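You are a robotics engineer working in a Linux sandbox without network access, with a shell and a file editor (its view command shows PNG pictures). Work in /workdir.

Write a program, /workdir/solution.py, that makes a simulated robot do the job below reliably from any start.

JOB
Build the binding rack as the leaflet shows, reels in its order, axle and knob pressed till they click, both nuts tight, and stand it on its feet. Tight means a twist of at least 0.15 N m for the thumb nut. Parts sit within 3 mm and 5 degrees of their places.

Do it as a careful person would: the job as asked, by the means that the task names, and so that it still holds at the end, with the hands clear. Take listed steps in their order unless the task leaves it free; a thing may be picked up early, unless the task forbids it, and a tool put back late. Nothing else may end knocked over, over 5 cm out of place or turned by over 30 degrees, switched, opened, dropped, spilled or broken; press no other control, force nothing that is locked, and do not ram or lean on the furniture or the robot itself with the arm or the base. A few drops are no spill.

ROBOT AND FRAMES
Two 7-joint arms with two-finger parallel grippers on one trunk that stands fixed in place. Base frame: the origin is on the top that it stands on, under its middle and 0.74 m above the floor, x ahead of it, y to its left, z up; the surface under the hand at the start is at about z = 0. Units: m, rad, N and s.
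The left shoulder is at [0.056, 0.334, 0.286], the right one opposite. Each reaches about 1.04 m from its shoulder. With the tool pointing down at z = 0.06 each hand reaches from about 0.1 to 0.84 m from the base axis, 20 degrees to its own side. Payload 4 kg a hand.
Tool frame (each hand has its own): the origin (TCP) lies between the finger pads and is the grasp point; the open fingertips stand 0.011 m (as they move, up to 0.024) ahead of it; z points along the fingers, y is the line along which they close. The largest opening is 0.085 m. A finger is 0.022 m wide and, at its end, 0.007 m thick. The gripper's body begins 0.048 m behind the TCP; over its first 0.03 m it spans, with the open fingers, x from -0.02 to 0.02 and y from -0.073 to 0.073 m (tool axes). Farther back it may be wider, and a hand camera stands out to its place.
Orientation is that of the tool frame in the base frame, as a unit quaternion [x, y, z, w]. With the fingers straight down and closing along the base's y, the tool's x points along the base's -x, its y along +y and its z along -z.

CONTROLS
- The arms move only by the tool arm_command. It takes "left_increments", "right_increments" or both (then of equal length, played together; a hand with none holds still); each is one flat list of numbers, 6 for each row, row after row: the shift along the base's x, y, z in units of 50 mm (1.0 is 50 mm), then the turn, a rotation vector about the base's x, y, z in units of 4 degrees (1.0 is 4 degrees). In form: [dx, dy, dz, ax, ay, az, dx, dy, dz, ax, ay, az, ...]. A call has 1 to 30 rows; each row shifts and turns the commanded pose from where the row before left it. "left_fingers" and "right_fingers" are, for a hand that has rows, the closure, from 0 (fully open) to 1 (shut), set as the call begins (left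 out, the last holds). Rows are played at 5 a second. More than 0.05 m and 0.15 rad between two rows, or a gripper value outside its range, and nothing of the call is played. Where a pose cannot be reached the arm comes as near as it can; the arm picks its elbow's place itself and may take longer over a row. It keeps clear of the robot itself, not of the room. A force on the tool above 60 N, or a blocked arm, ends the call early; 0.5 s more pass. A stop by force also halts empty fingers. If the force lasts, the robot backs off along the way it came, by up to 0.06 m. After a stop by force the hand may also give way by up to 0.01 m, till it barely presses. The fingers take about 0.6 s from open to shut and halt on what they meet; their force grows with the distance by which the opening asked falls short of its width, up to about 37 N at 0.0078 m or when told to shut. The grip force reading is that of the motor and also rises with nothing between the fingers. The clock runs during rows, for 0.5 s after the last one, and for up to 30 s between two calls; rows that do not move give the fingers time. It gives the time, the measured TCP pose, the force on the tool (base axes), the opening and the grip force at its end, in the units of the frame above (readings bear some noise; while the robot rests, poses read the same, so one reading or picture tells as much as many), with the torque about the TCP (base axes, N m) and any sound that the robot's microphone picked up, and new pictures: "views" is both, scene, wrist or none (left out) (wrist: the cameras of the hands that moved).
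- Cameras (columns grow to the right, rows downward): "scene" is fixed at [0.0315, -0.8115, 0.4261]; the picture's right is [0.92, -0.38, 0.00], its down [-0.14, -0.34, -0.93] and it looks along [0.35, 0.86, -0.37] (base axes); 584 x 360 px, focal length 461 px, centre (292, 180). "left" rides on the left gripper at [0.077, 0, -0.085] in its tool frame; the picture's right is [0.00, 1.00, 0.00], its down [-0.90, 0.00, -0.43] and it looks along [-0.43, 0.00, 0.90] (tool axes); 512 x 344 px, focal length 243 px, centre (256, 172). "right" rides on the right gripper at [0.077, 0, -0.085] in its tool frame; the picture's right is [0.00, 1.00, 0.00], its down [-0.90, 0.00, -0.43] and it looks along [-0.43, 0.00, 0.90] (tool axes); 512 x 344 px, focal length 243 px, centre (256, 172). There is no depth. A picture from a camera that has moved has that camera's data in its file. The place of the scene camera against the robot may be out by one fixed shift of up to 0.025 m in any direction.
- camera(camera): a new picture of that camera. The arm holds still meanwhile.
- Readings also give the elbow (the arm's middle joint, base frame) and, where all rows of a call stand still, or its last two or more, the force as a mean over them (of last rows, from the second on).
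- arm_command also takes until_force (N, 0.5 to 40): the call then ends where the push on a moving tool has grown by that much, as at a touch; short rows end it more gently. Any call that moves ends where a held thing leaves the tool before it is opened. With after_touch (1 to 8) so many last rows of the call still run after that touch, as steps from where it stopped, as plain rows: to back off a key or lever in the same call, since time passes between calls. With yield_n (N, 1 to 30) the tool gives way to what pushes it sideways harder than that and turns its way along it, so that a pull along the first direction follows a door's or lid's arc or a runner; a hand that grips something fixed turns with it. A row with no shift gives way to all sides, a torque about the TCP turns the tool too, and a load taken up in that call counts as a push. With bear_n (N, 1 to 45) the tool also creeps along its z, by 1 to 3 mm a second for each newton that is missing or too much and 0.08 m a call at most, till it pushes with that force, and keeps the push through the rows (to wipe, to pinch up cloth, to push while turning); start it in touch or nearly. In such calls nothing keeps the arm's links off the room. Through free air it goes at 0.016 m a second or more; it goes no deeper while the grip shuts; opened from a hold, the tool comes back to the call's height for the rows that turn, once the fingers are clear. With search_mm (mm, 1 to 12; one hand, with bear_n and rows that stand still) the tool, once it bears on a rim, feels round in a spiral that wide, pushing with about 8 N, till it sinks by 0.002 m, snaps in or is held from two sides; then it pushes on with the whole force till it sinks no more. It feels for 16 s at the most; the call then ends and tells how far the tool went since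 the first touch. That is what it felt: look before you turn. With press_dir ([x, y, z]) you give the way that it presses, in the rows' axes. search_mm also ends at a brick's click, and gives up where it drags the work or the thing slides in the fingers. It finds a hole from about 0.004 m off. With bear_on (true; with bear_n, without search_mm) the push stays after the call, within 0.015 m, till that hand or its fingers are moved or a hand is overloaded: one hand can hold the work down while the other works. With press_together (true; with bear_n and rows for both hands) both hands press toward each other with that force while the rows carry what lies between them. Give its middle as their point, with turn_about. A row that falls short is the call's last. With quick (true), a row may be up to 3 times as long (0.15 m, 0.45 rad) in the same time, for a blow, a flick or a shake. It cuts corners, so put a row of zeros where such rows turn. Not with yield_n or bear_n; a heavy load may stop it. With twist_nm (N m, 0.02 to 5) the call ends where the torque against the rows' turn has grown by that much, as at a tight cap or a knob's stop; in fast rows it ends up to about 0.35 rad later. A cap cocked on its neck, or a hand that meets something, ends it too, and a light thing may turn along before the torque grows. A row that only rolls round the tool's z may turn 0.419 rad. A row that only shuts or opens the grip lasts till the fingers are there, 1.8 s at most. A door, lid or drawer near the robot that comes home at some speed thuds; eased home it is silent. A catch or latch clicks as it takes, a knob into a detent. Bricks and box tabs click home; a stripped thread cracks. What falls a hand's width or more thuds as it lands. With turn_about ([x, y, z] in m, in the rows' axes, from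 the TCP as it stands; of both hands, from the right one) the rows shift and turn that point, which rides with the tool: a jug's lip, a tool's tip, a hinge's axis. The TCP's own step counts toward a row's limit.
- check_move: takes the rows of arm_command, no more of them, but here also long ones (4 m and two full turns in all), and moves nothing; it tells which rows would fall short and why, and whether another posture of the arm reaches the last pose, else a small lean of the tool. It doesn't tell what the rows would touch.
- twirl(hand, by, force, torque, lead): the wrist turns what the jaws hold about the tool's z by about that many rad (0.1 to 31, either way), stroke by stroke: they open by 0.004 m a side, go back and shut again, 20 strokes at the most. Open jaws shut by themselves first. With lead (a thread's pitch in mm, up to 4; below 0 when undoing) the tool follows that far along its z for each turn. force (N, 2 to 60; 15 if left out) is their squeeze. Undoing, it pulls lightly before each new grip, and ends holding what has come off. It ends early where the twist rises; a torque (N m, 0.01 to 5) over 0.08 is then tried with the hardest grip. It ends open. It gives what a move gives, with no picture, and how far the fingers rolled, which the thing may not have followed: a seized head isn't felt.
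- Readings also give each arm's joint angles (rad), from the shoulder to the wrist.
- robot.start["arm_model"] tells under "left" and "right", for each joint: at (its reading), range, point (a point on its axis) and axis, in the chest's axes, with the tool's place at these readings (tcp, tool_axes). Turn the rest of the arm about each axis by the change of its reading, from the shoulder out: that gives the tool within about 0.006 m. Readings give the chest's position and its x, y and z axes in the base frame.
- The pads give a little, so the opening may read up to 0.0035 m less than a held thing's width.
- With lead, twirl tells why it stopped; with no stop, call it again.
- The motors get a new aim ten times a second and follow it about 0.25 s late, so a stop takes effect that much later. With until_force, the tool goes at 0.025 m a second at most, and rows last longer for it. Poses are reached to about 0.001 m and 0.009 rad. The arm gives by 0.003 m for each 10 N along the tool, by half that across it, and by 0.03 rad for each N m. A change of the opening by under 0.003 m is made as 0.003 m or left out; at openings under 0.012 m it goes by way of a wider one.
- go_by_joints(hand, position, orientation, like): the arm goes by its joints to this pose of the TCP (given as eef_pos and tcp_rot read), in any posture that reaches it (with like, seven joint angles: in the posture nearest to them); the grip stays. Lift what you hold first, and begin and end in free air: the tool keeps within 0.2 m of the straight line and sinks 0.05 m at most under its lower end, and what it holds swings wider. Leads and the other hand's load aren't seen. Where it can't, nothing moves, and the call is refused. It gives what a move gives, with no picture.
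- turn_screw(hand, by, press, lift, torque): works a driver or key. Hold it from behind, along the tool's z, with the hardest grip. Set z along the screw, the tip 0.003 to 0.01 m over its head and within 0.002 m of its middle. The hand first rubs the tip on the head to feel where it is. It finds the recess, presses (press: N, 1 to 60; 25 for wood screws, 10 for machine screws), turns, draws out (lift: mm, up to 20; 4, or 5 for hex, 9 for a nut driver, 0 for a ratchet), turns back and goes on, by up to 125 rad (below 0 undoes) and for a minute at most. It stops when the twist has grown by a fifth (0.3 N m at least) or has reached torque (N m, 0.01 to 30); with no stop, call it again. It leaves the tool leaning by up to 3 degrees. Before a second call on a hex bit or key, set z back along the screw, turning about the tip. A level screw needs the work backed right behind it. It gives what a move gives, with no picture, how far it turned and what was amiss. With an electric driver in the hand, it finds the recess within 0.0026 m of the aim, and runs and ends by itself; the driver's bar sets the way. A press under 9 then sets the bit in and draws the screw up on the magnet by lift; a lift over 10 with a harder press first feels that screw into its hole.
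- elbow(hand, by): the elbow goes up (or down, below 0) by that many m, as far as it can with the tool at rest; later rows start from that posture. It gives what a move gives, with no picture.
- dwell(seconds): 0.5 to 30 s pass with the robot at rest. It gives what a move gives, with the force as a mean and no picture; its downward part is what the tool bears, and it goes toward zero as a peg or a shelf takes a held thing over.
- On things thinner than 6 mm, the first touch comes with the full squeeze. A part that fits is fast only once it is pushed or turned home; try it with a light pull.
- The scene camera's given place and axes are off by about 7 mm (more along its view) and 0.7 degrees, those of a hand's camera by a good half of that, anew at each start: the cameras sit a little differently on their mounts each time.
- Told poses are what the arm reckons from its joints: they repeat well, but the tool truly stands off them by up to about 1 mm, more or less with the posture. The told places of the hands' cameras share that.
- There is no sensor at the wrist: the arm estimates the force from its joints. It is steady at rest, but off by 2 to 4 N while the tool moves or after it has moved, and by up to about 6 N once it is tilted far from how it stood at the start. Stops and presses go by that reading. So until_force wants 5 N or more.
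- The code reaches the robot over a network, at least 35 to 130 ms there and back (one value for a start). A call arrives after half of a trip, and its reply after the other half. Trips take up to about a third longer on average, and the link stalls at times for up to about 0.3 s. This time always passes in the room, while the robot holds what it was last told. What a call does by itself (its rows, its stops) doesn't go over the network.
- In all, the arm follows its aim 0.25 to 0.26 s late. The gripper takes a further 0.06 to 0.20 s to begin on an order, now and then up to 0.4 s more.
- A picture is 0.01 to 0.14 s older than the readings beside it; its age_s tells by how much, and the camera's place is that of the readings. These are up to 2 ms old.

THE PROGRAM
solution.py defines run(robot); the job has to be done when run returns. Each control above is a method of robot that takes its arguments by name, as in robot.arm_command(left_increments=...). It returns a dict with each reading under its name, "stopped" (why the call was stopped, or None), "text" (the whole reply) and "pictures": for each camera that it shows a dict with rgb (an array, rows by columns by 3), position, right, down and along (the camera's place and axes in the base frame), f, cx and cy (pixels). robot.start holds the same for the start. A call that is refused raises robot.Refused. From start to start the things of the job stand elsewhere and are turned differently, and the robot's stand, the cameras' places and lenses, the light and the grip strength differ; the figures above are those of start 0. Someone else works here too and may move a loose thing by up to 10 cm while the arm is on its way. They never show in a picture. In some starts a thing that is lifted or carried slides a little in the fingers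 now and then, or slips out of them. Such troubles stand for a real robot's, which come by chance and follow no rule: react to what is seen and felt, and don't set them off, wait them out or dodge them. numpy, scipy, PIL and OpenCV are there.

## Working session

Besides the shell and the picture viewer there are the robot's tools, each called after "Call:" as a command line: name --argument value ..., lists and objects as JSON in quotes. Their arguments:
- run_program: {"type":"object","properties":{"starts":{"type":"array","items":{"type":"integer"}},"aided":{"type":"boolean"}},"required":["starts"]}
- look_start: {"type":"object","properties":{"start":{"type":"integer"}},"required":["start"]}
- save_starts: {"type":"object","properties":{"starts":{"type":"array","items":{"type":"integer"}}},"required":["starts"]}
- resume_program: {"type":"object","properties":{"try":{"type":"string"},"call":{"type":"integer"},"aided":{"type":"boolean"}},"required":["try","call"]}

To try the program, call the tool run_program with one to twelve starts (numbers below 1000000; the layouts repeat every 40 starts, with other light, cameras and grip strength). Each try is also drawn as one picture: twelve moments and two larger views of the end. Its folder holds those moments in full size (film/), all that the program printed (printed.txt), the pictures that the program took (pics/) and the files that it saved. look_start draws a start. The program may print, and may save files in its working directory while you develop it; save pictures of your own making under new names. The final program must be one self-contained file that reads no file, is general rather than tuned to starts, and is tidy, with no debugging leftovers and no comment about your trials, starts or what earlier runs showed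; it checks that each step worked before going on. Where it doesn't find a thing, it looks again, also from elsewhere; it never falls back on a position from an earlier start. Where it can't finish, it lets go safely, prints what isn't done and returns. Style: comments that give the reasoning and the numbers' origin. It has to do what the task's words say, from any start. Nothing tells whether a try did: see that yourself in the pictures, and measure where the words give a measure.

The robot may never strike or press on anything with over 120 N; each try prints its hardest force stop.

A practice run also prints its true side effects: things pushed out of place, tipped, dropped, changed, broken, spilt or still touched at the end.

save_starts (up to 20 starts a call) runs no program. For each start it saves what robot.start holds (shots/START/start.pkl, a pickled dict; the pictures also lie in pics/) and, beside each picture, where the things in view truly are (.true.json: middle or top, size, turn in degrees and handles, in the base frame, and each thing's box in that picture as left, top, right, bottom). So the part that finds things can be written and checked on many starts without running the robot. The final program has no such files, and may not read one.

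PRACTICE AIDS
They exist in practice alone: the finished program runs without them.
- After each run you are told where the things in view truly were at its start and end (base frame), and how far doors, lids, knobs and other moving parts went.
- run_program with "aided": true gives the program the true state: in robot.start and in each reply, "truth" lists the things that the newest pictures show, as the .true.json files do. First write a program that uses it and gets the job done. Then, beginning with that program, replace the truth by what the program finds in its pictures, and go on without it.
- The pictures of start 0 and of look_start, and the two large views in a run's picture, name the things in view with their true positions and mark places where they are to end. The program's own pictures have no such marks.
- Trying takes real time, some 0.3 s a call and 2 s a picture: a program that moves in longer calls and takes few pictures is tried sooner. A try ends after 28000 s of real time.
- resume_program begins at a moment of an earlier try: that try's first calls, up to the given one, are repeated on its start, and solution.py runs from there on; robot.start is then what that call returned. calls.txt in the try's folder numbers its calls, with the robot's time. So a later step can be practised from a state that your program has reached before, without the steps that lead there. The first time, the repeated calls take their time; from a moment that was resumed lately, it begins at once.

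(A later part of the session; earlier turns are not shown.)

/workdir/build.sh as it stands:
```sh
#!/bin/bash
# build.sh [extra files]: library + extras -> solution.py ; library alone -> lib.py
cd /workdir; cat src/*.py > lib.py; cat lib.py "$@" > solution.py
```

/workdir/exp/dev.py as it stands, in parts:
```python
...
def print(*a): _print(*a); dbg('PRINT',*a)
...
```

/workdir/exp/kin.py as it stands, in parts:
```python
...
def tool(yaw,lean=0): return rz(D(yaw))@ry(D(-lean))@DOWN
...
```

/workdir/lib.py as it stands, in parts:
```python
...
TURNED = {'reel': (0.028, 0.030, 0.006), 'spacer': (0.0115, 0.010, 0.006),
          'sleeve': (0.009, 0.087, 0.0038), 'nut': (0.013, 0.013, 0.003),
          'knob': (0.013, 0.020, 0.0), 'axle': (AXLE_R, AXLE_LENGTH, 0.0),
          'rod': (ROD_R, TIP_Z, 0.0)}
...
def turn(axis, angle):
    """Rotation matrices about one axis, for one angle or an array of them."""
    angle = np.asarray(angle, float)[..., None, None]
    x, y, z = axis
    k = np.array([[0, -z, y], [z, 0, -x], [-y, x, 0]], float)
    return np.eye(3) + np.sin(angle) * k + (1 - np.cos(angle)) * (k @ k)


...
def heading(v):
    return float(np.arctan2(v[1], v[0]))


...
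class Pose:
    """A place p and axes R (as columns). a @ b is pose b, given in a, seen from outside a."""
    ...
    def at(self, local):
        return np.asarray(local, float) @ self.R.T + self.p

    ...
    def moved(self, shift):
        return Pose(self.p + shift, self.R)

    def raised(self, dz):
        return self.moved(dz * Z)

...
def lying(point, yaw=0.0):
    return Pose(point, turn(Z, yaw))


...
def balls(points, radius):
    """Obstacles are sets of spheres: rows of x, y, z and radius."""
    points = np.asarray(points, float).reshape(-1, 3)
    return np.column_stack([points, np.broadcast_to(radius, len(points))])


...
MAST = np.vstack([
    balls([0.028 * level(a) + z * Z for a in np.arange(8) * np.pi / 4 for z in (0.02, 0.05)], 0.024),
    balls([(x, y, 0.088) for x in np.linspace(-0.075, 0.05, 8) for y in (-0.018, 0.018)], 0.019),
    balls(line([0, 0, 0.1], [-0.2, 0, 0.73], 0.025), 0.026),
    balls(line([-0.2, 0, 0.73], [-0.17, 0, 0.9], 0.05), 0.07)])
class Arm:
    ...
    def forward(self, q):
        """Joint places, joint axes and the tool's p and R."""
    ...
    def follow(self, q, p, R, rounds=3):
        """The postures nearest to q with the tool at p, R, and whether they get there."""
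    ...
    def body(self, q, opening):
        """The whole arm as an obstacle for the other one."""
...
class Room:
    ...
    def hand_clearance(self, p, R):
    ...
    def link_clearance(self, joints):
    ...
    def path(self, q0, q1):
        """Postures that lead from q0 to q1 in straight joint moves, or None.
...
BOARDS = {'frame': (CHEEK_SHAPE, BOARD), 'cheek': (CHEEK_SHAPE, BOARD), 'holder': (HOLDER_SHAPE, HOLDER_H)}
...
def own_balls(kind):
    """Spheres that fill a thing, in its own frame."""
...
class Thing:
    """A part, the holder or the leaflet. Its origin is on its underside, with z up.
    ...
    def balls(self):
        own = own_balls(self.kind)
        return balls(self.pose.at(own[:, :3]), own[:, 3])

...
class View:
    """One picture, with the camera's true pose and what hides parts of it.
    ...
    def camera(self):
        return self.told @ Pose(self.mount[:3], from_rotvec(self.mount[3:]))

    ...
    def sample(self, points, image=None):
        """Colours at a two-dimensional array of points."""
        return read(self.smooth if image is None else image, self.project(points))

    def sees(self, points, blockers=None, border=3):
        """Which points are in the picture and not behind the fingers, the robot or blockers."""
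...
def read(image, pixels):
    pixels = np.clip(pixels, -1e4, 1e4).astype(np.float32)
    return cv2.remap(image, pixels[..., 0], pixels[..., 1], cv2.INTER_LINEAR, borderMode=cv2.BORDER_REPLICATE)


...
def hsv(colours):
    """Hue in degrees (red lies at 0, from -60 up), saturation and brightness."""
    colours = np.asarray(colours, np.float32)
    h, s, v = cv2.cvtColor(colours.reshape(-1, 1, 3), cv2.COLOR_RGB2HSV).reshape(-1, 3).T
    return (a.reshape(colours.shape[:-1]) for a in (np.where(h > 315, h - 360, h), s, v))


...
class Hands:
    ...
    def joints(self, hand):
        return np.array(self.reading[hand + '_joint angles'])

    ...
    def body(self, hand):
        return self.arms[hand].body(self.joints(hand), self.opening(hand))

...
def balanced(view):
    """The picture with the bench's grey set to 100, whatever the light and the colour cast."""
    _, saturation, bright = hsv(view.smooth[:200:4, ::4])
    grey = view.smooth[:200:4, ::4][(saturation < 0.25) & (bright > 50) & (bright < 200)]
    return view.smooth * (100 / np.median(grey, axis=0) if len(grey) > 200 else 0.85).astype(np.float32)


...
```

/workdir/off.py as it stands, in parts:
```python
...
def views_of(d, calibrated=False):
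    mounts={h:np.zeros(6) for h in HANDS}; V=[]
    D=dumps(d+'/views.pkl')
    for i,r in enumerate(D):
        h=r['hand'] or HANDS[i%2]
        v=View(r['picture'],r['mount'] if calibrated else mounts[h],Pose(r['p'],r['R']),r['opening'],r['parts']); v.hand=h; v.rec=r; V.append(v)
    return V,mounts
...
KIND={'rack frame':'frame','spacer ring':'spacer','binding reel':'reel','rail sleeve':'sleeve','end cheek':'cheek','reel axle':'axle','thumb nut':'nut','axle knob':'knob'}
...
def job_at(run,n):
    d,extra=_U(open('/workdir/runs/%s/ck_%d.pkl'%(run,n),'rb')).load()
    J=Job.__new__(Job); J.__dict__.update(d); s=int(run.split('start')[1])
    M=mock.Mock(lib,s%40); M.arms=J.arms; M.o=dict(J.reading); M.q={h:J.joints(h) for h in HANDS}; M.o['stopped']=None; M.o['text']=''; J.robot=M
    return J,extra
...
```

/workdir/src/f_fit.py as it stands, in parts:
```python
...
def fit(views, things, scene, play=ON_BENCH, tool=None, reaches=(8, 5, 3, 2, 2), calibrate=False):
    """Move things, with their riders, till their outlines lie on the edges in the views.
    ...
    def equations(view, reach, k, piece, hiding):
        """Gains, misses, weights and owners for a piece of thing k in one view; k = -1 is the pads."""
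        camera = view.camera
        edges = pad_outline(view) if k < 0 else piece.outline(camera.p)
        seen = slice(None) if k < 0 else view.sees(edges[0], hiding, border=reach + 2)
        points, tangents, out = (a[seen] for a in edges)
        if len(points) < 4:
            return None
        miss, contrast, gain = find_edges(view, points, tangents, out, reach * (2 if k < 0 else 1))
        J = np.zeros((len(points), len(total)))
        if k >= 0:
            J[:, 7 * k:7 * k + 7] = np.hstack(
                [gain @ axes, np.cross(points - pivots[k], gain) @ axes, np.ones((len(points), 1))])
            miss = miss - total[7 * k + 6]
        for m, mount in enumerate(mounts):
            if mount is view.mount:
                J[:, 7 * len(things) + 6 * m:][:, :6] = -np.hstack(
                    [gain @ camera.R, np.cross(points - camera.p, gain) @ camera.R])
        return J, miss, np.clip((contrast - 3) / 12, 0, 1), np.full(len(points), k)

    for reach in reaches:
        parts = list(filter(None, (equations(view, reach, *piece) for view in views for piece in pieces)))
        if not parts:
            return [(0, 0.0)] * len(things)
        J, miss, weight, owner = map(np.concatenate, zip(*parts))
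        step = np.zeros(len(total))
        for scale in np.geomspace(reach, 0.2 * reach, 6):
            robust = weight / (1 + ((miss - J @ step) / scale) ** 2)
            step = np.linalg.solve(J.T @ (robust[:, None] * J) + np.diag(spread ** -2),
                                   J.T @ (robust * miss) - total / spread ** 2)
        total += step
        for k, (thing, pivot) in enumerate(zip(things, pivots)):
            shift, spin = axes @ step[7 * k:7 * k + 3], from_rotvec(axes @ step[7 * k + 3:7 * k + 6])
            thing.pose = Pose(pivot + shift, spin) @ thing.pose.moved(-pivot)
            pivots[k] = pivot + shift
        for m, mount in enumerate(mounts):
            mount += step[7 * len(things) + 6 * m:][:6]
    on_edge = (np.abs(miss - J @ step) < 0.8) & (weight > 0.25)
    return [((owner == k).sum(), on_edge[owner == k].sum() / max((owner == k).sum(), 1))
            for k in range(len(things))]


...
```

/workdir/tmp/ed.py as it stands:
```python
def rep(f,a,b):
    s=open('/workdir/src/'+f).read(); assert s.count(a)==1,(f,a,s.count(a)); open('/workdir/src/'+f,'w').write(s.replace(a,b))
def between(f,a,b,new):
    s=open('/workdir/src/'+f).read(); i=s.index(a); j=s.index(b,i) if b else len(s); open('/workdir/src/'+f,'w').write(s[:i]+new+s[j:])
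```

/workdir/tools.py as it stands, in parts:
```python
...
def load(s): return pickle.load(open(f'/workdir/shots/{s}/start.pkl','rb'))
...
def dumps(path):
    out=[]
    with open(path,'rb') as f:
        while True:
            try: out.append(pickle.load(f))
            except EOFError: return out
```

```bash
cd /workdir && grep -n -E "measure|feel_in|lower ->|PRINT|take|until_force" runs/026_start1/dev.txt | sed -n 14,60p | cut -c1-200; echo; grep -n -B16 -A3 "fell when it was" runs/026_start0/dev.txt | cut -c1-200
```

```text
65:== take sleeve [0.3189 0.3234 0.016 ] left lean 38 side -47 cost 0.22
66:    measure v75 sleeve True 55/1.00 55/1.00 55/1.00 moved [ 0.   0.5 -0. ] turn [-0.  0. -0.] est-true [-0.  -0.2 -0.5] tilt 0
68:    measure v78 sleeve True 55/0.96 55/0.96 55/0.96 moved [ 0.2 -0.  -0. ] turn [ 0.  0. -0.] est-true [ 0.1 -0.2 -0.5] tilt 0
70:  80 t181 r180 arm_c l 6 {'until_force': 10.0} [0.3245 0.3176 0.1026] F [0.5 1.  2.9] w 0.0329  
79:    measure_hold v92 sleeve None 39/0.85 39/0.85 41/0.66 39/0.87 41/0.93 41/0.68 moved [-0.5 -0.7 -2.1] turn [-3.4  2.1  0. ] est-true [-0.9 -1.4 -2. ] tilt 0
80:    measure v92 frame True 133/0.95 133/0.95 133/0.95 moved [0.  0.5 0. ] turn [-0.  -0.  -0.9] est-true [-0.2  0.1  0.5] tilt 0 dyaw -0.2
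82:    measure_hold v95 sleeve None 41/0.90 41/0.93 41/0.90 41/0.93 41/0.88 41/0.88 moved [ 0.2  0.  -0.3] turn [ 0.  -0.1  0. ] est-true [-0.6 -0.6 -2.1] tilt 4
83:    measure v95 frame True 142/0.96 142/0.96 142/0.96 moved [0.1 0.1 0. ] turn [-0.  0.  0.] est-true [-0.1  0.2  0.5] tilt 0 dyaw -0.2
87:  101 t207 r212 arm_c l 30 {'until_force': 7.0} [0.3653 0.1568 0.3017] F [-0.2 -3.6  3.7] w 0.0185  ["stopped in row 4 (left hand): the force on the tool changed by as much as was asked; the comman
88:== feel_in SHORT sleeve [0.3615 0.1515 0.2128] True
113:    feel_in -> False [0.359  0.1505 0.2125] cpu 0
114:PRINT Mishap: the sleeve does not go onto its place
120:    measure_hold v130 sleeve None 41/0.85 41/0.85 41/0.85 41/0.93 41/0.93 41/0.90 moved [-0.   0.4 -0.5] turn [-0.7  0.5 -0. ] est-true [-0.5 -0.3 -3.5] tilt 5
121:    measure v130 frame True 142/0.96 142/0.96 142/0.96 moved [ 0.  -0.5  0. ] turn [-0. -0. -0.] est-true [-0.1 -0.3  0.5] tilt 0 dyaw -0.3
124:  134 t261 r302 arm_c l 30 {'until_force': 7.0} [0.3645 0.1551 0.3019] F [-0.6 -1.   1.8] w 0.0178  ["stopped in row 4 (left hand): the force on the tool changed by as much as was asked; the comma
125:== feel_in SHORT sleeve [0.3615 0.1505 0.2124] True
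150:    feel_in -> False [0.3642 0.1512 0.2119] cpu 0
151:PRINT Mishap: the sleeve does not go onto its place
157:    measure_hold v163 sleeve None 41/0.80 41/0.78 41/0.78 41/0.90 41/0.93 41/0.93 moved [ 1.3 -0.7  2.1] turn [-1.3 -2.  -0. ] est-true [ 0.7 -0.1 -1.5] tilt 7
158:    measure v163 holder True 247/0.95 247/0.95 247/0.95 moved [ 0.3  0.3 -0. ] turn [-0.   0.  -0.1] 
161:  167 t319 r393 arm_c l 10 {'until_force': 7.0} [0.3238 0.3203 0.1258] F [-1.9  0.8  4.5] w 0.0178  ["stopped in row 4 (left hand): the force on the tool changed by as much as was asked; the comma
162:== feel_in SHORT sleeve [0.3194 0.3239 0.0386] True
169:    feel_in -> True [0.3165 0.3251 0.0359] cpu 0
170:  174 t332 r419 arm_c l 8 {'until_force': 7.0} [0.3212 0.3214 0.1019] F [ 0.9 -0.2  3.6] w 0.0178  ["stopped in row 7 (left hand): the force on the tool changed by as much as was asked; the comman
171:    lower -> sleeve off seat [-2.6  1.4 -1.3] cpu 0
177:== take sleeve [0.3192 0.3237 0.016 ] left lean 38 side -32 cost 0.04
178:    measure v180 sleeve True 55/1.00 55/1.00 55/1.00 moved [-0.1 -0.5 -0. ] turn [ 0.  0. -0.] est-true [ 0.1  0.2 -0.5] tilt 0
180:    measure v183 sleeve True 55/0.98 55/0.98 55/0.98 moved [ 0.4 -0.1 -0. ] turn [-0.  0. -0.] est-true [ 0.4  0.1 -0.5] tilt 0
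182:  185 t346 r433 arm_c l 6 {'until_force': 10.0} [0.3267 0.3187 0.1018] F [-0.4 -0.7  3.1] w 0.0329  
189:    measure_hold v193 sleeve None 39/0.90 39/0.90 41/0.73 39/0.90 41/0.93 41/0.63 moved [-0.2 -0.5 -0.2] turn [-0.4  0.2  0. ] est-true [ 0.4 -0.9 -0.4] tilt 0
190:    measure v193 frame True 134/0.96 134/0.96 134/0.96 moved [0.3 0.  0. ] turn [-0.  -0.  -0.1] est-true [ 0.2 -0.3  0.5] tilt 0 dyaw -0.4
194:  199 t371 r467 arm_c l 30 {'until_force': 7.0} [0.3653 0.1577 0.1583] F [-0.6 -2.2  2.5] w 0.0178  
195:  200 t374 r473 arm_c l 15 {'until_force': 7.0} [0.3648 0.158  0.1001] F [-1.2 -2.   2.8] w 0.0178  ["stopped in row 14 (left hand): the force on the tool changed by as much as was asked; the comm
196:    lower -> sleeve off seat [-0.5  0.1 -0. ] cpu 0
202:== take sleeve [0.3342 0.3714 0.016 ] left lean 38 side -32 cost 0.25
203:    measure v206 sleeve True 55/1.00 55/1.00 55/1.00 moved [-0.4  0.1 -0. ] turn [-0.  0. -0.] est-true [-0.2 -0.5 -0.5] tilt 0
205:    measure v209 sleeve True 55/1.00 55/1.00 55/1.00 moved [ 0.2  0.1 -0. ] turn [-0.  0. -0.] est-true [ 0.  -0.4 -0.5] tilt 0
207:  211 t394 r489 arm_c l 5 {'until_force': 10.0} [0.3409 0.3669 0.1027] F [ 0.7 -0.6  2.6] w 0.0314  
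215:    measure_hold v220 sleeve None 39/0.95 39/0.92 39/0.92 39/0.95 41/0.85 41/0.90 moved [ 0.6  0.2 -0.1] turn [ 0.3 -0.4 -0. ] est-true [ 0.9 -0.5 -0.2] tilt 0
216:    measure v220 frame True 157/0.97 157/0.97 157/0.97 moved [-0.6 -0.7  0. ] turn [ 0.  -0.   0.3] est-true [-0.3 -1.   0.5] tilt 0 dyaw -0.0
220:  226 t415 r525 arm_c l 28 {'until_force': 7.0} [0.352  0.0404 0.2827] F [-2.4 -0.2  1.7] w 0.0178  ["stopped in row 7 (left hand): the force on the tool changed by as much as was asked; the comma
221:== feel_in SHORT sleeve [0.3587 0.0462 0.1968] False
223:    feel_in -> True [0.3587 0.0475 0.194 ] cpu 0
224:  228 t422 r537 arm_c l 23 {'until_force': 7.0} [0.3524 0.0419 0.1871] F [-0.6  2.3  0.6] w 0.0178  ["stopped in row 22 (left hand): the force on the tool changed by as much as was asked; the comm
225:    lower -> sleeve off seat [0.3 1.4 0.2] cpu 0
231:== take sleeve [0.3491 0.4191 0.016 ] left lean 38 side -77 cost 0.21
232:    measure v234 sleeve True 55/0.95 55/0.95 55/0.95 moved [-0.2 -0.1 -0. ] turn [ 0.  0. -0.] est-true [-0.  -0.  -0.5] tilt 0

421-  348 t581 r760 arm_c l 6  [0.3559 0.0039 0.247 ] F [0.  1.3 3.2] w 0.0239  
422-  349 t582 r765 arm_c l 6  [0.3589 0.0027 0.2471] F [0.1 1.5 3.6] w 0.0239  
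423-  350 t584 r770 arm_c l 6  [0.357  0.0022 0.2455] F [ 0.  -0.5 -0.3] w 0.0244  
424-    feel_in -> True [0.3573 0.002  0.2183] cpu 0
425-  351 t586 r775 arm_c l 7 {'until_force': 7.0} [0.3574 0.0022 0.2439] F [-0.1 -0.8  0.1] w 0.0244  ["stopped in row 3 (left hand): the force on the tool changed by as much as was asked; the comman
426-== feel_in SHORT nut [0.3577 0.002  0.2167] True
427-  352 t587 r781 arm_c l 6  [0.3564 0.0041 0.2427] F [ 1.7 -0.8  2.3] w 0.0244  
428-  353 t589 r789 arm_c l 6  [0.358  0.0006 0.244 ] F [0.6 0.8 3.5] w 0.0244  
429-  354 t591 r795 arm_c l 6  [0.3561 0.0027 0.2438] F [0.  1.  4.2] w 0.0244  
430-  355 t593 r799 arm_c l 6  [0.3589 0.0022 0.241 ] F [ 0.5 -0.3 -0.3] w 0.0244  
431-    feel_in -> True [0.3592 0.002  0.2138] cpu 0
432-  356 t594 r803 arm_c l 6 {'until_force': 7.0} [0.3592 0.0016 0.2385] F [-0.5  0.5  0.2] w 0.0239  ["stopped in row 4 (left hand): the force on the tool changed by as much as was asked; the comman
433-    lower -> nut off seat [ 2.3 -3.5  9.3] cpu 1
434-  357 t595 r807 arm_c l 1 {'left_fingers': 0.55} [0.3592 0.0016 0.2384] F [-0.1  0.4 -0.6] w 0.0384  ['heard: thud']
435-  358 t597 r808 arm_c l 4  [0.3584 0.0021 0.254 ] F [ 0.   0.5 -1.1] w 0.0384  
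436-  359 t598 r809 arm_c l 4  [0.3586 0.0048 0.2794] F [ 0.6  1.5 -1.1] w 0.0384  
437:PRINT Mishap: the nut fell when it was let go
438-== find nut [0.3572 0.0049 0.202 ] 4
439-  360 t599 r809 arm_c l 1 {'left_fingers': 0.0} [0.3586 0.0047 0.2795] F [ 0.4  1.3 -1. ] w 0.0851  
440-  361 t602 r811 go_by l   [0.427  0.0052 0.242 ] F [0.5 0.5 0. ] w 0.0851 dq 0.01 
```

```bash
cd /workdir && ./build.sh && cat > tmp/holds.py <<'E'
from off import *
# collect all in-hand views
R=[]
K={v:k for k,v in KIND.items()}
for d in sorted(glob.glob('runs/025_*')+glob.glob('runs/026_*')):
    first=True
    for r in dumps(d+'/views.pkl'):
        if 'bring' not in r['stack']: first=True; continue
        k,name,p,Rm,lost=min((t for t in r['things'] if t[0] not in('frame','holder','leaflet')),key=lambda t:np.linalg.norm(Thing(t[0],Pose(t[2],t[3])).middle-r['p'])+(0.0 if t[2][2]>0.03 else 1))
        t=Thing(k,Pose(p,Rm))
        c=[x for x in r['truth'] or [] if x['name']==K[k] and np.linalg.norm(t.middle-x['centre'])<0.02]
        R.append(dict(run=d[5:],n=r['n'],kind=k,p=p,R=Rm,first=first,true=c[0] if c else None,view=dict(picture=r['picture'],mount=r['mount'],p=r['p'],R=r['R'],opening=r['opening'],parts=r['parts'])))
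        first=False
pickle.dump(R,open('tmp/holds.pkl','wb')); print(len(R),sum(r['first'] for r in R),sum(r['true'] is not None for r in R))
E
./py tmp/holds.py
```

```text
437 416 329
```

```bash
cd /workdir && cat > tmp/e_fit1.py <<'E'
from ed import *
rep('f_fit.py',"""        return J, miss, np.clip((contrast - 3) / 12, 0, 1), np.full(len(points), k)
""","""        # An edge counts as met within 0.8 px, or close up within the 0.5 mm that parts are true to.
        slack = np.maximum(0.8, 0.0005 * np.linalg.norm(gain, axis=1))
        return J, miss, slack, np.clip((contrast - 3) / 12, 0, 1), np.full(len(points), k)
""")
rep('f_fit.py',"J, miss, weight, owner = map","J, miss, slack, weight, owner = map")
rep('f_fit.py',"(np.abs(miss - J @ step) < 0.8)","(np.abs(miss - J @ step) < slack)")
E
(cd tmp && python e_fit1.py) && ./build.sh && cat > tmp/holdev.py <<'E'
from off import *
import sys
R=pickle.load(open('tmp/holds.pkl','rb'))
SNUG=np.array([0.0006, 0.0004, 0.0006, 0.005, 0.012, 0.005])
SLID=np.array([0.004, 0.0005, 0.004, 0.005, 0.02, 0.005])
LOOSE=np.array([0.005, 0.0005, 0.005, 0.005, 0.15, 0.005])
def run(v,t,guesses):
    best=t.pose; bs=0.55; which=-1; sh=0
    for k,(pose,play,gain,RS) in enumerate(guesses):
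        for reaches in RS:
            t.pose=pose
            c,s=fit([v],[t],[],play,v.tool,reaches)[0]
            if c>=8 and s>(max(0.55,sh+gain) if which>=0 else 0.55): best,sh,which=t.pose,s,k
    t.pose=best; return which,sh
ALL=((3,2,2),(6,4,3,2),(10,6,4,3,2))
V={'old':lambda p:[(p,SNUG,0.07,ALL),(p,LOOSE,0.07,ALL)],
   'new':lambda p:[(p,SNUG,0.07,ALL)]+[(p.raised(-dz),SLID,0.1,ALL) for dz in (0,0.006,0.012)]+[(p,LOOSE,0.15,ALL)]}
import collections
for name,G in V.items():
  for dz,rot in ((0,0),(0.004,0),(0.012,0),(0,8)):
    E=collections.defaultdict(list)
    for r in R[::1 if not dz and not rot else 2]:
        if not r['first'] or not r['true']: continue
        d=r['view']; v=View(d['picture'],d['mount'],Pose(d['p'],d['R']),d['opening'],d['parts'])
        t=Thing(r['kind'],Pose(r['p'],r['R']).raised(dz))
        if rot: 
            C=v.tool.at((0,0,0.01)); t.pose=Pose(C,turn(v.tool.R[:,1],np.radians(rot)))@t.pose.moved(-C)
        w,s=run(v,t,G(t.pose))
        tilt=np.degrees(np.arccos(min(1,abs(t.pose.R[2,2])))); tt=r['true']['tilt']; tt=min(tt,180-tt)
        e=(t.middle-r['true']['centre'])*1000
        E[r['kind']].append((np.hypot(*e[:2]),abs(e[2]),abs(tilt-tt),w,s))
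        if not dz and not rot and (w!=0): print('   ',name,r['run'],r['n'],r['kind'],w,'%.2f'%s,e.round(1),'tilt %.1f'%tilt,tt)
    print(name,dz,rot,' | '.join('%s n%d bad %d share %.2f'%(k,len(a),((a[:,0]>3)|(a[:,1]>3)|(a[:,2]>2.5+2*(k in('spacer','nut','knob')))).sum(),np.median(a[:,4])) for k,a in ((k,np.array(a)) for k,a in E.items())),flush=True)
E
time ./py tmp/holdev.py
```

```text
    old 025_start10 154 reel 1 0.88 [-0.5 -0.  -0.6] tilt 0.3 0
    old 025_start3 326 spacer 1 0.93 [ 0.1 -0.9  0.7] tilt 2.9 2
    old 025_start3 404 sleeve 1 0.83 [ 0.9  1.1 -1.4] tilt 2.5 0
    old 025_start3 434 sleeve 1 0.91 [ 0.6  0.6 -1.4] tilt 2.2 0
    old 025_start4 188 spacer 1 0.88 [1.5 1.1 1.7] tilt 4.4 1
    old 025_start5 400 sleeve 1 0.57 [-5.2 -1.9 10. ] tilt 4.1 2
    old 025_start9 403 sleeve 1 0.93 [ 1.3  0.8 -1.6] tilt 2.9 0
    old 026_start0 392 reel 1 0.94 [-0.7 -0.6 -0.4] tilt 0.4 0
    old 026_start1 193 sleeve 1 1.00 [-0.1 -1.5 -2.8] tilt 3.7 0
    old 026_start1 275 cheek 1 1.00 [-0.6  1.6 -1.4] tilt 0.3 0
    old 026_start12 42 sleeve 1 1.00 [-0.3 -1.  -1.3] tilt 3.3 1
    old 026_start14 131 sleeve 1 1.00 [ 1.4  2.8 -3.3] tilt 3.3 0
    old 026_start3 160 cheek 1 0.96 [-0.4 -0.   0.1] tilt 0.9 0
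    old 026_start5 43 sleeve 1 0.95 [-1.6 -1.7 -3.8] tilt 5.1 1
old 0 0 axle n12 bad 0 share 0.91 | spacer n136 bad 1 share 0.95 | reel n52 bad 2 share 0.97 | sleeve n90 bad 6 share 0.95 | cheek n22 bad 0 share 0.95 | nut n5 bad 0 share 0.79
old 0.004 0 axle n6 bad 6 share 0.93 | reel n27 bad 1 share 0.97 | sleeve n45 bad 22 share 0.93 | cheek n16 bad 1 share 0.94 | spacer n67 bad 13 share 0.94 | nut n2 bad 0 share 0.78
old 0.012 0 axle n6 bad 6 share 0.90 | reel n27 bad 27 share 0.00 | sleeve n45 bad 45 share 0.79 | cheek n16 bad 16 share 0.00 | spacer n67 bad 67 share 0.00 | nut n2 bad 2 share 0.68
old 0 8 axle n6 bad 6 share 0.00 | reel n27 bad 5 share 1.00 | sleeve n45 bad 40 share 0.73 | cheek n16 bad 5 share 0.91 | spacer n67 bad 54 share 0.94 | nut n2 bad 1 share 0.75
    new 025_start3 326 spacer 1 0.93 [-1.2 -1.8  0.1] tilt 0.4 2
    new 025_start3 404 sleeve 4 0.83 [ 0.9  1.1 -1.4] tilt 2.5 0
    new 025_start3 434 sleeve 1 0.91 [ 1.2  1.8 -1.5] tilt 0.4 0
    new 025_start4 188 spacer 1 0.88 [2.8 2.5 2.4] tilt 0.7 1
    new 025_start5 400 sleeve 2 0.89 [ 2.9  1.3 -3.9] tilt 0.9 2
    new 025_start9 203 spacer 1 0.89 [-0.2  1.2 -0.1] tilt 0.3 1
    new 025_start9 403 sleeve 1 0.93 [ 2.8  1.8 -1.9] tilt 0.4 0
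    new 026_start0 392 reel 1 0.94 [-0.7 -0.6 -0.4] tilt 0.3 0
new 0 0 axle n12 bad 0 share 0.91 | spacer n136 bad 2 share 0.95 | reel n52 bad 2 share 0.97 | sleeve n90 bad 3 share 0.95 | cheek n22 bad 0 share 0.95 | nut n5 bad 0 share 0.79
new 0.004 0 axle n6 bad 6 share 0.93 | reel n27 bad 2 share 0.97 | sleeve n45 bad 15 share 0.95 | cheek n16 bad 0 share 0.94 | spacer n67 bad 8 share 0.94 | nut n2 bad 0 share 0.74
new 0.012 0 axle n6 bad 6 share 0.90 | reel n27 bad 1 share 1.00 | sleeve n45 bad 17 share 0.95 | cheek n16 bad 0 share 0.95 | spacer n67 bad 5 share 0.94 | nut n2 bad 1 share 0.75
new 0 8 axle n6 bad 6 share 0.00 | reel n27 bad 6 share 1.00 | sleeve n45 bad 41 share 0.71 | cheek n16 bad 5 share 0.89 | spacer n67 bad 63 share 0.88 | nut n2 bad 2 share 0.70
real	1m22.102s
user	1m21.222s
sys	0m0.289s
```

```bash
cd /workdir && python - <<'E'
s=open('tmp/holdev.py').read()
s=s.replace("SLID=np.array([0.004, 0.0005, 0.004, 0.005, 0.02, 0.005])","SLID=np.array([0.0008, 0.0005, 0.005, 0.005, 0.015, 0.005])")
s=s.replace("fit([v],[t],[],play,v.tool,reaches)","fit([v],[t],[],play,lying(v.tool.p,heading(v.tool.R[:,1])+np.pi/2),reaches)")
a=s.index("V={"); b=s.index("import collections")
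s=s[:a]+"""V={'new':lambda p:[(p,SNUG,0.07,ALL)]+[(p.raised(-dz),SLID,0.07,ALL) for dz in (0,0.006,0.012)]+[(p,LOOSE,0.2,ALL)]}
"""+s[b:]
open('tmp/holdev.py','w').write(s)
E
time ./py tmp/holdev.py
```

```text
    new 025_start3 404 sleeve 1 0.75 [ 1.1  1.7 -1.4] tilt 0.7 0
    new 025_start3 434 sleeve 1 0.98 [0.5 0.6 0.4] tilt 0.3 0
    new 025_start5 400 sleeve 2 0.80 [-0.  -0.2  0.2] tilt 0.4 2
    new 025_start9 203 spacer 1 0.82 [0.3 0.2 0.3] tilt 0.3 1
    new 025_start9 403 sleeve 1 0.88 [ 1.7  1.  -1.5] tilt 1.1 0
    new 026_start0 392 reel 1 0.88 [ 0.3 -1.2  0. ] tilt 0.5 0
    new 026_start6 1001 spacer 1 1.00 [-0.2 -0.2 -0.5] tilt 0.2 0
new 0 0 axle n12 bad 0 share 0.91 | spacer n136 bad 1 share 0.95 | reel n52 bad 2 share 0.97 | sleeve n90 bad 0 share 0.95 | cheek n22 bad 0 share 0.95 | nut n5 bad 0 share 0.79
new 0.004 0 axle n6 bad 6 share 0.93 | reel n27 bad 2 share 1.00 | sleeve n45 bad 2 share 0.95 | cheek n16 bad 0 share 0.95 | spacer n67 bad 7 share 0.95 | nut n2 bad 0 share 0.76
new 0.012 0 axle n6 bad 6 share 0.90 | reel n27 bad 2 share 1.00 | sleeve n45 bad 3 share 0.95 | cheek n16 bad 0 share 0.95 | spacer n67 bad 1 share 0.95 | nut n2 bad 0 share 0.75
new 0 8 axle n6 bad 6 share 0.00 | reel n27 bad 6 share 1.00 | sleeve n45 bad 41 share 0.70 | cheek n16 bad 6 share 0.85 | spacer n67 bad 64 share 0.88 | nut n2 bad 2 share 0.66
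real	0m52.850s
user	0m52.383s
sys	0m0.297s
```

```bash
cd /workdir && cat > tmp/t30.py <<'E'
from off import *
J,_=job_at('025_start4',367)
h='right'; q=J.joints(h); print(q, J.homes[h].q, J.pose(h).p)
for berth in (0,0.02):
    room=J.room(h,others=J.body('left')+[0,0,0,berth])
    jt,_,p,R=J.arms[h].forward(q[None])
    print(room.hand_clearance(p,R),room.link_clearance(jt), room.path(q,J.homes[h].q))
print(jt[0].round(3))
for t in J.things: print(t.name,t.pose.p.round(3),end='; ')
for dz in np.arange(0.03,0.3,0.03):
    q2,g=J.arms[h].follow(q[None],p+dz*Z,R,6); jt2=J.arms[h].forward(q2)[0]
    print(dz,g,q2.round(2),room.hand_clearance(p+dz*Z,R),room.link_clearance(jt2), room.path(q2[0],J.homes[h].q) is not None)
E
./py tmp/t30.py
```

```text
[ 1.639  0.806 -0.36   1.604  0.932  1.255  0.681] [-0.0308 -0.196   0.5739  1.5436  0.1079  1.762  -0.1688] [0.1049 0.1575 0.1157]
[0.0358] [0.0103] [array([ 1.5639,  0.5898, -0.4318,  1.4713,  0.8024,  1.4631,  0.9513]), array([-0.0308, -0.196 ,  0.5739,  1.5436,  0.1079,  1.762 , -0.1688])]
[0.0158] [0.0103] None
[[ 0.06  -0.33   0.157]
 [ 0.065 -0.33   0.286]
 [ 0.061 -0.178  0.431]
 [ 0.045 -0.029  0.579]
 [-0.043  0.094  0.435]
 [-0.085  0.157  0.361]
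 [ 0.018  0.157  0.228]]
leaflet [ 0.53   0.011 -0.001]; cheek [ 0.151  0.459 -0.   ]; holder [0.51  0.395 0.   ]; purple reel [0.243 0.231 0.147]; yellow reel [0.243 0.231 0.067]; frame [0.243 0.231 0.   ]; red reel [0.243 0.231 0.027]; teal reel [0.243 0.231 0.107]; axle [0.243 0.231 0.002]; sleeve [0.515 0.441 0.016]; sleeve [0.509 0.392 0.016]; sleeve [0.503 0.342 0.016]; sleeve [0.498 0.292 0.016]; spacer [0.243 0.231 0.057]; spacer [0.243 0.231 0.017]; spacer [0.503 0.214 0.011]; spacer [0.243 0.231 0.097]; spacer [0.243 0.231 0.137]; nut [0.426 0.489 0.   ]; nut [0.332 0.277 0.   ]; knob [ 0.32  -0.031  0.   ]; 0.03 [ True] [[ 1.63  0.76 -0.37  1.58  0.91  1.3   0.73]] [0.0103] [0.0125] False
0.06 [ True] [[ 1.62  0.71 -0.39  1.56  0.88  1.35  0.79]] [0.0007] [0.0153] True
0.09 [ True] [[ 1.62  0.67 -0.4   1.52  0.86  1.41  0.84]] [-0.0012] [0.0188] True
0.12 [ True] [[ 1.61  0.63 -0.41  1.48  0.84  1.46  0.89]] [-0.0012] [0.0219] True
0.15 [ True] [[ 1.61  0.6  -0.42  1.43  0.82  1.52  0.95]] [-0.0011] [0.0251] True
0.18 [ True] [[ 1.61  0.57 -0.43  1.38  0.81  1.58  1.  ]] [0.0034] [0.0243] True
0.21 [ True] [[ 1.61  0.55 -0.43  1.31  0.81  1.65  1.05]] [0.007] [0.0219] True
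0.24 [ True] [[ 1.61  0.53 -0.44  1.24  0.81  1.71  1.11]] [0.005] [0.0172] True
0.27 [ True] [[ 1.61  0.52 -0.46  1.16  0.82  1.78  1.16]] [0.0024] [0.0142] True
0.30000000000000004 [ True] [[ 1.61  0.52 -0.46  1.07  0.84  1.86  1.22]] [-0.001] [0.0097] True
```

```bash
cd /workdir && cat > tmp/col.py <<'E'
from off import *
import collections
S=collections.defaultdict(list); rng=np.random.default_rng(0)
for d in sorted(glob.glob('runs/025_*')):
    V,_=views_of(d,True)
    for v in V[10:40:2]:
        T=[Thing(k,Pose(p,R),n.split()[0] if k=='reel' else None) for k,n,p,R,l in v.rec['things'] if not l]
        if not T: continue
        B=balanced(v); sp={t:t.balls() for t in T}
        for t in T:
            if t.kind=='leaflet' or t.pose.p[2]>0.03: continue
            hide=np.vstack([sp[o]+(0,0,0,0.002) for o in T if o is not t and not (o.kind in('holder','frame') and t.pose.p[2]>0.001 and t.kind!='holder')])
            if t.kind in BOARDS:
                P=own_balls(t.kind); P=P[P[:,2]<0.01][:,:3]; P=t.pose.at(P*(1,1,0)+(0,0,t.height))
            else:
                r,h,_=TURNED[t.kind]; n=30; a=rng.uniform(0,7,n); rr=0.75*r*np.sqrt(rng.uniform(0,1,n))
                P=t.pose.at(np.c_[rr*np.cos(a),rr*np.sin(a),rng.uniform(0.2,0.8,n)*h])
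            s=v.sees(P,hide)&(np.linalg.norm(P-v.camera.p,axis=1)<0.5)
            if s.any(): S[t.name if t.kind not in BOARDS else 'wood'].append(v.sample(P[s][None],B)[0])
        P=np.c_[rng.uniform(0.05,0.5,300),rng.uniform(-0.35,0.38,300),np.zeros(300)]
        s=v.sees(P,np.vstack(list(sp.values())+[MAST])+(0,0,0,0.006))
        if s.any(): S['bench'].append(v.sample(P[s][None],B)[0])
for k,a in S.items():
    a=np.vstack(a); h,s,b=hsv(a); q=(2,10,50,90,98)
    print('%-12s %6d'%(k,len(a)),'hue',np.percentile(h,q).round(),'sat',np.percentile(s,q).round(2),'bright',np.percentile(b,q).round())
pickle.dump({k:np.vstack(a) for k,a in S.items()},open('tmp/col.pkl','wb'))
E
./py tmp/col.py
```

```text
wood           8723 hue [24. 27. 29. 31. 32.] sat [0.32 0.39 0.48 0.57 0.64] bright [ 53.  88. 127. 157. 175.]
axle           1556 hue [-15.   4.  24.  37. 180.] sat [0.02 0.05 0.14 0.35 0.51] bright [ 57.  66.  78.  91. 101.]
sleeve         3099 hue [ 8. 15. 21. 24. 27.] sat [0.15 0.32 0.58 0.69 0.76] bright [21. 27. 34. 59. 88.]
bench         15431 hue [-17.  21. 179. 226. 277.] sat [0.   0.01 0.02 0.06 0.1 ] bright [ 62.  85. 104. 119. 135.]
red reel       1429 hue [-5. -3.  1.  5. 25.] sat [0.33 0.55 0.68 0.86 0.97] bright [ 21.  39.  87. 131. 144.]
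spacer         5610 hue [ -9.   8.  17.  21. 210.] sat [0.04 0.19 0.42 0.63 0.81] bright [ 6. 18. 47. 74. 89.]
nut            1659 hue [19. 27. 38. 46. 54.] sat [0.19 0.51 0.8  0.91 0.97] bright [ 32.  50.  72. 160. 246.]
knob           1414 hue [-37. -17. 218. 274. 304.] sat [0.02 0.03 0.08 0.17 0.23] bright [ 15.  17.  31.  69. 103.]
purple reel    1298 hue [164. 271. 275. 286. 297.] sat [0.22 0.4  0.51 0.56 0.62] bright [ 28.  38.  89. 111. 129.]
yellow reel     742 hue [34. 37. 39. 42. 43.] sat [0.53 0.63 0.74 0.86 0.89] bright [ 47.  62. 137. 168. 183.]
teal reel      1563 hue [166. 172. 179. 183. 185.] sat [0.22 0.44 0.56 0.65 0.71] bright [ 31.  37.  74. 111. 118.]
```

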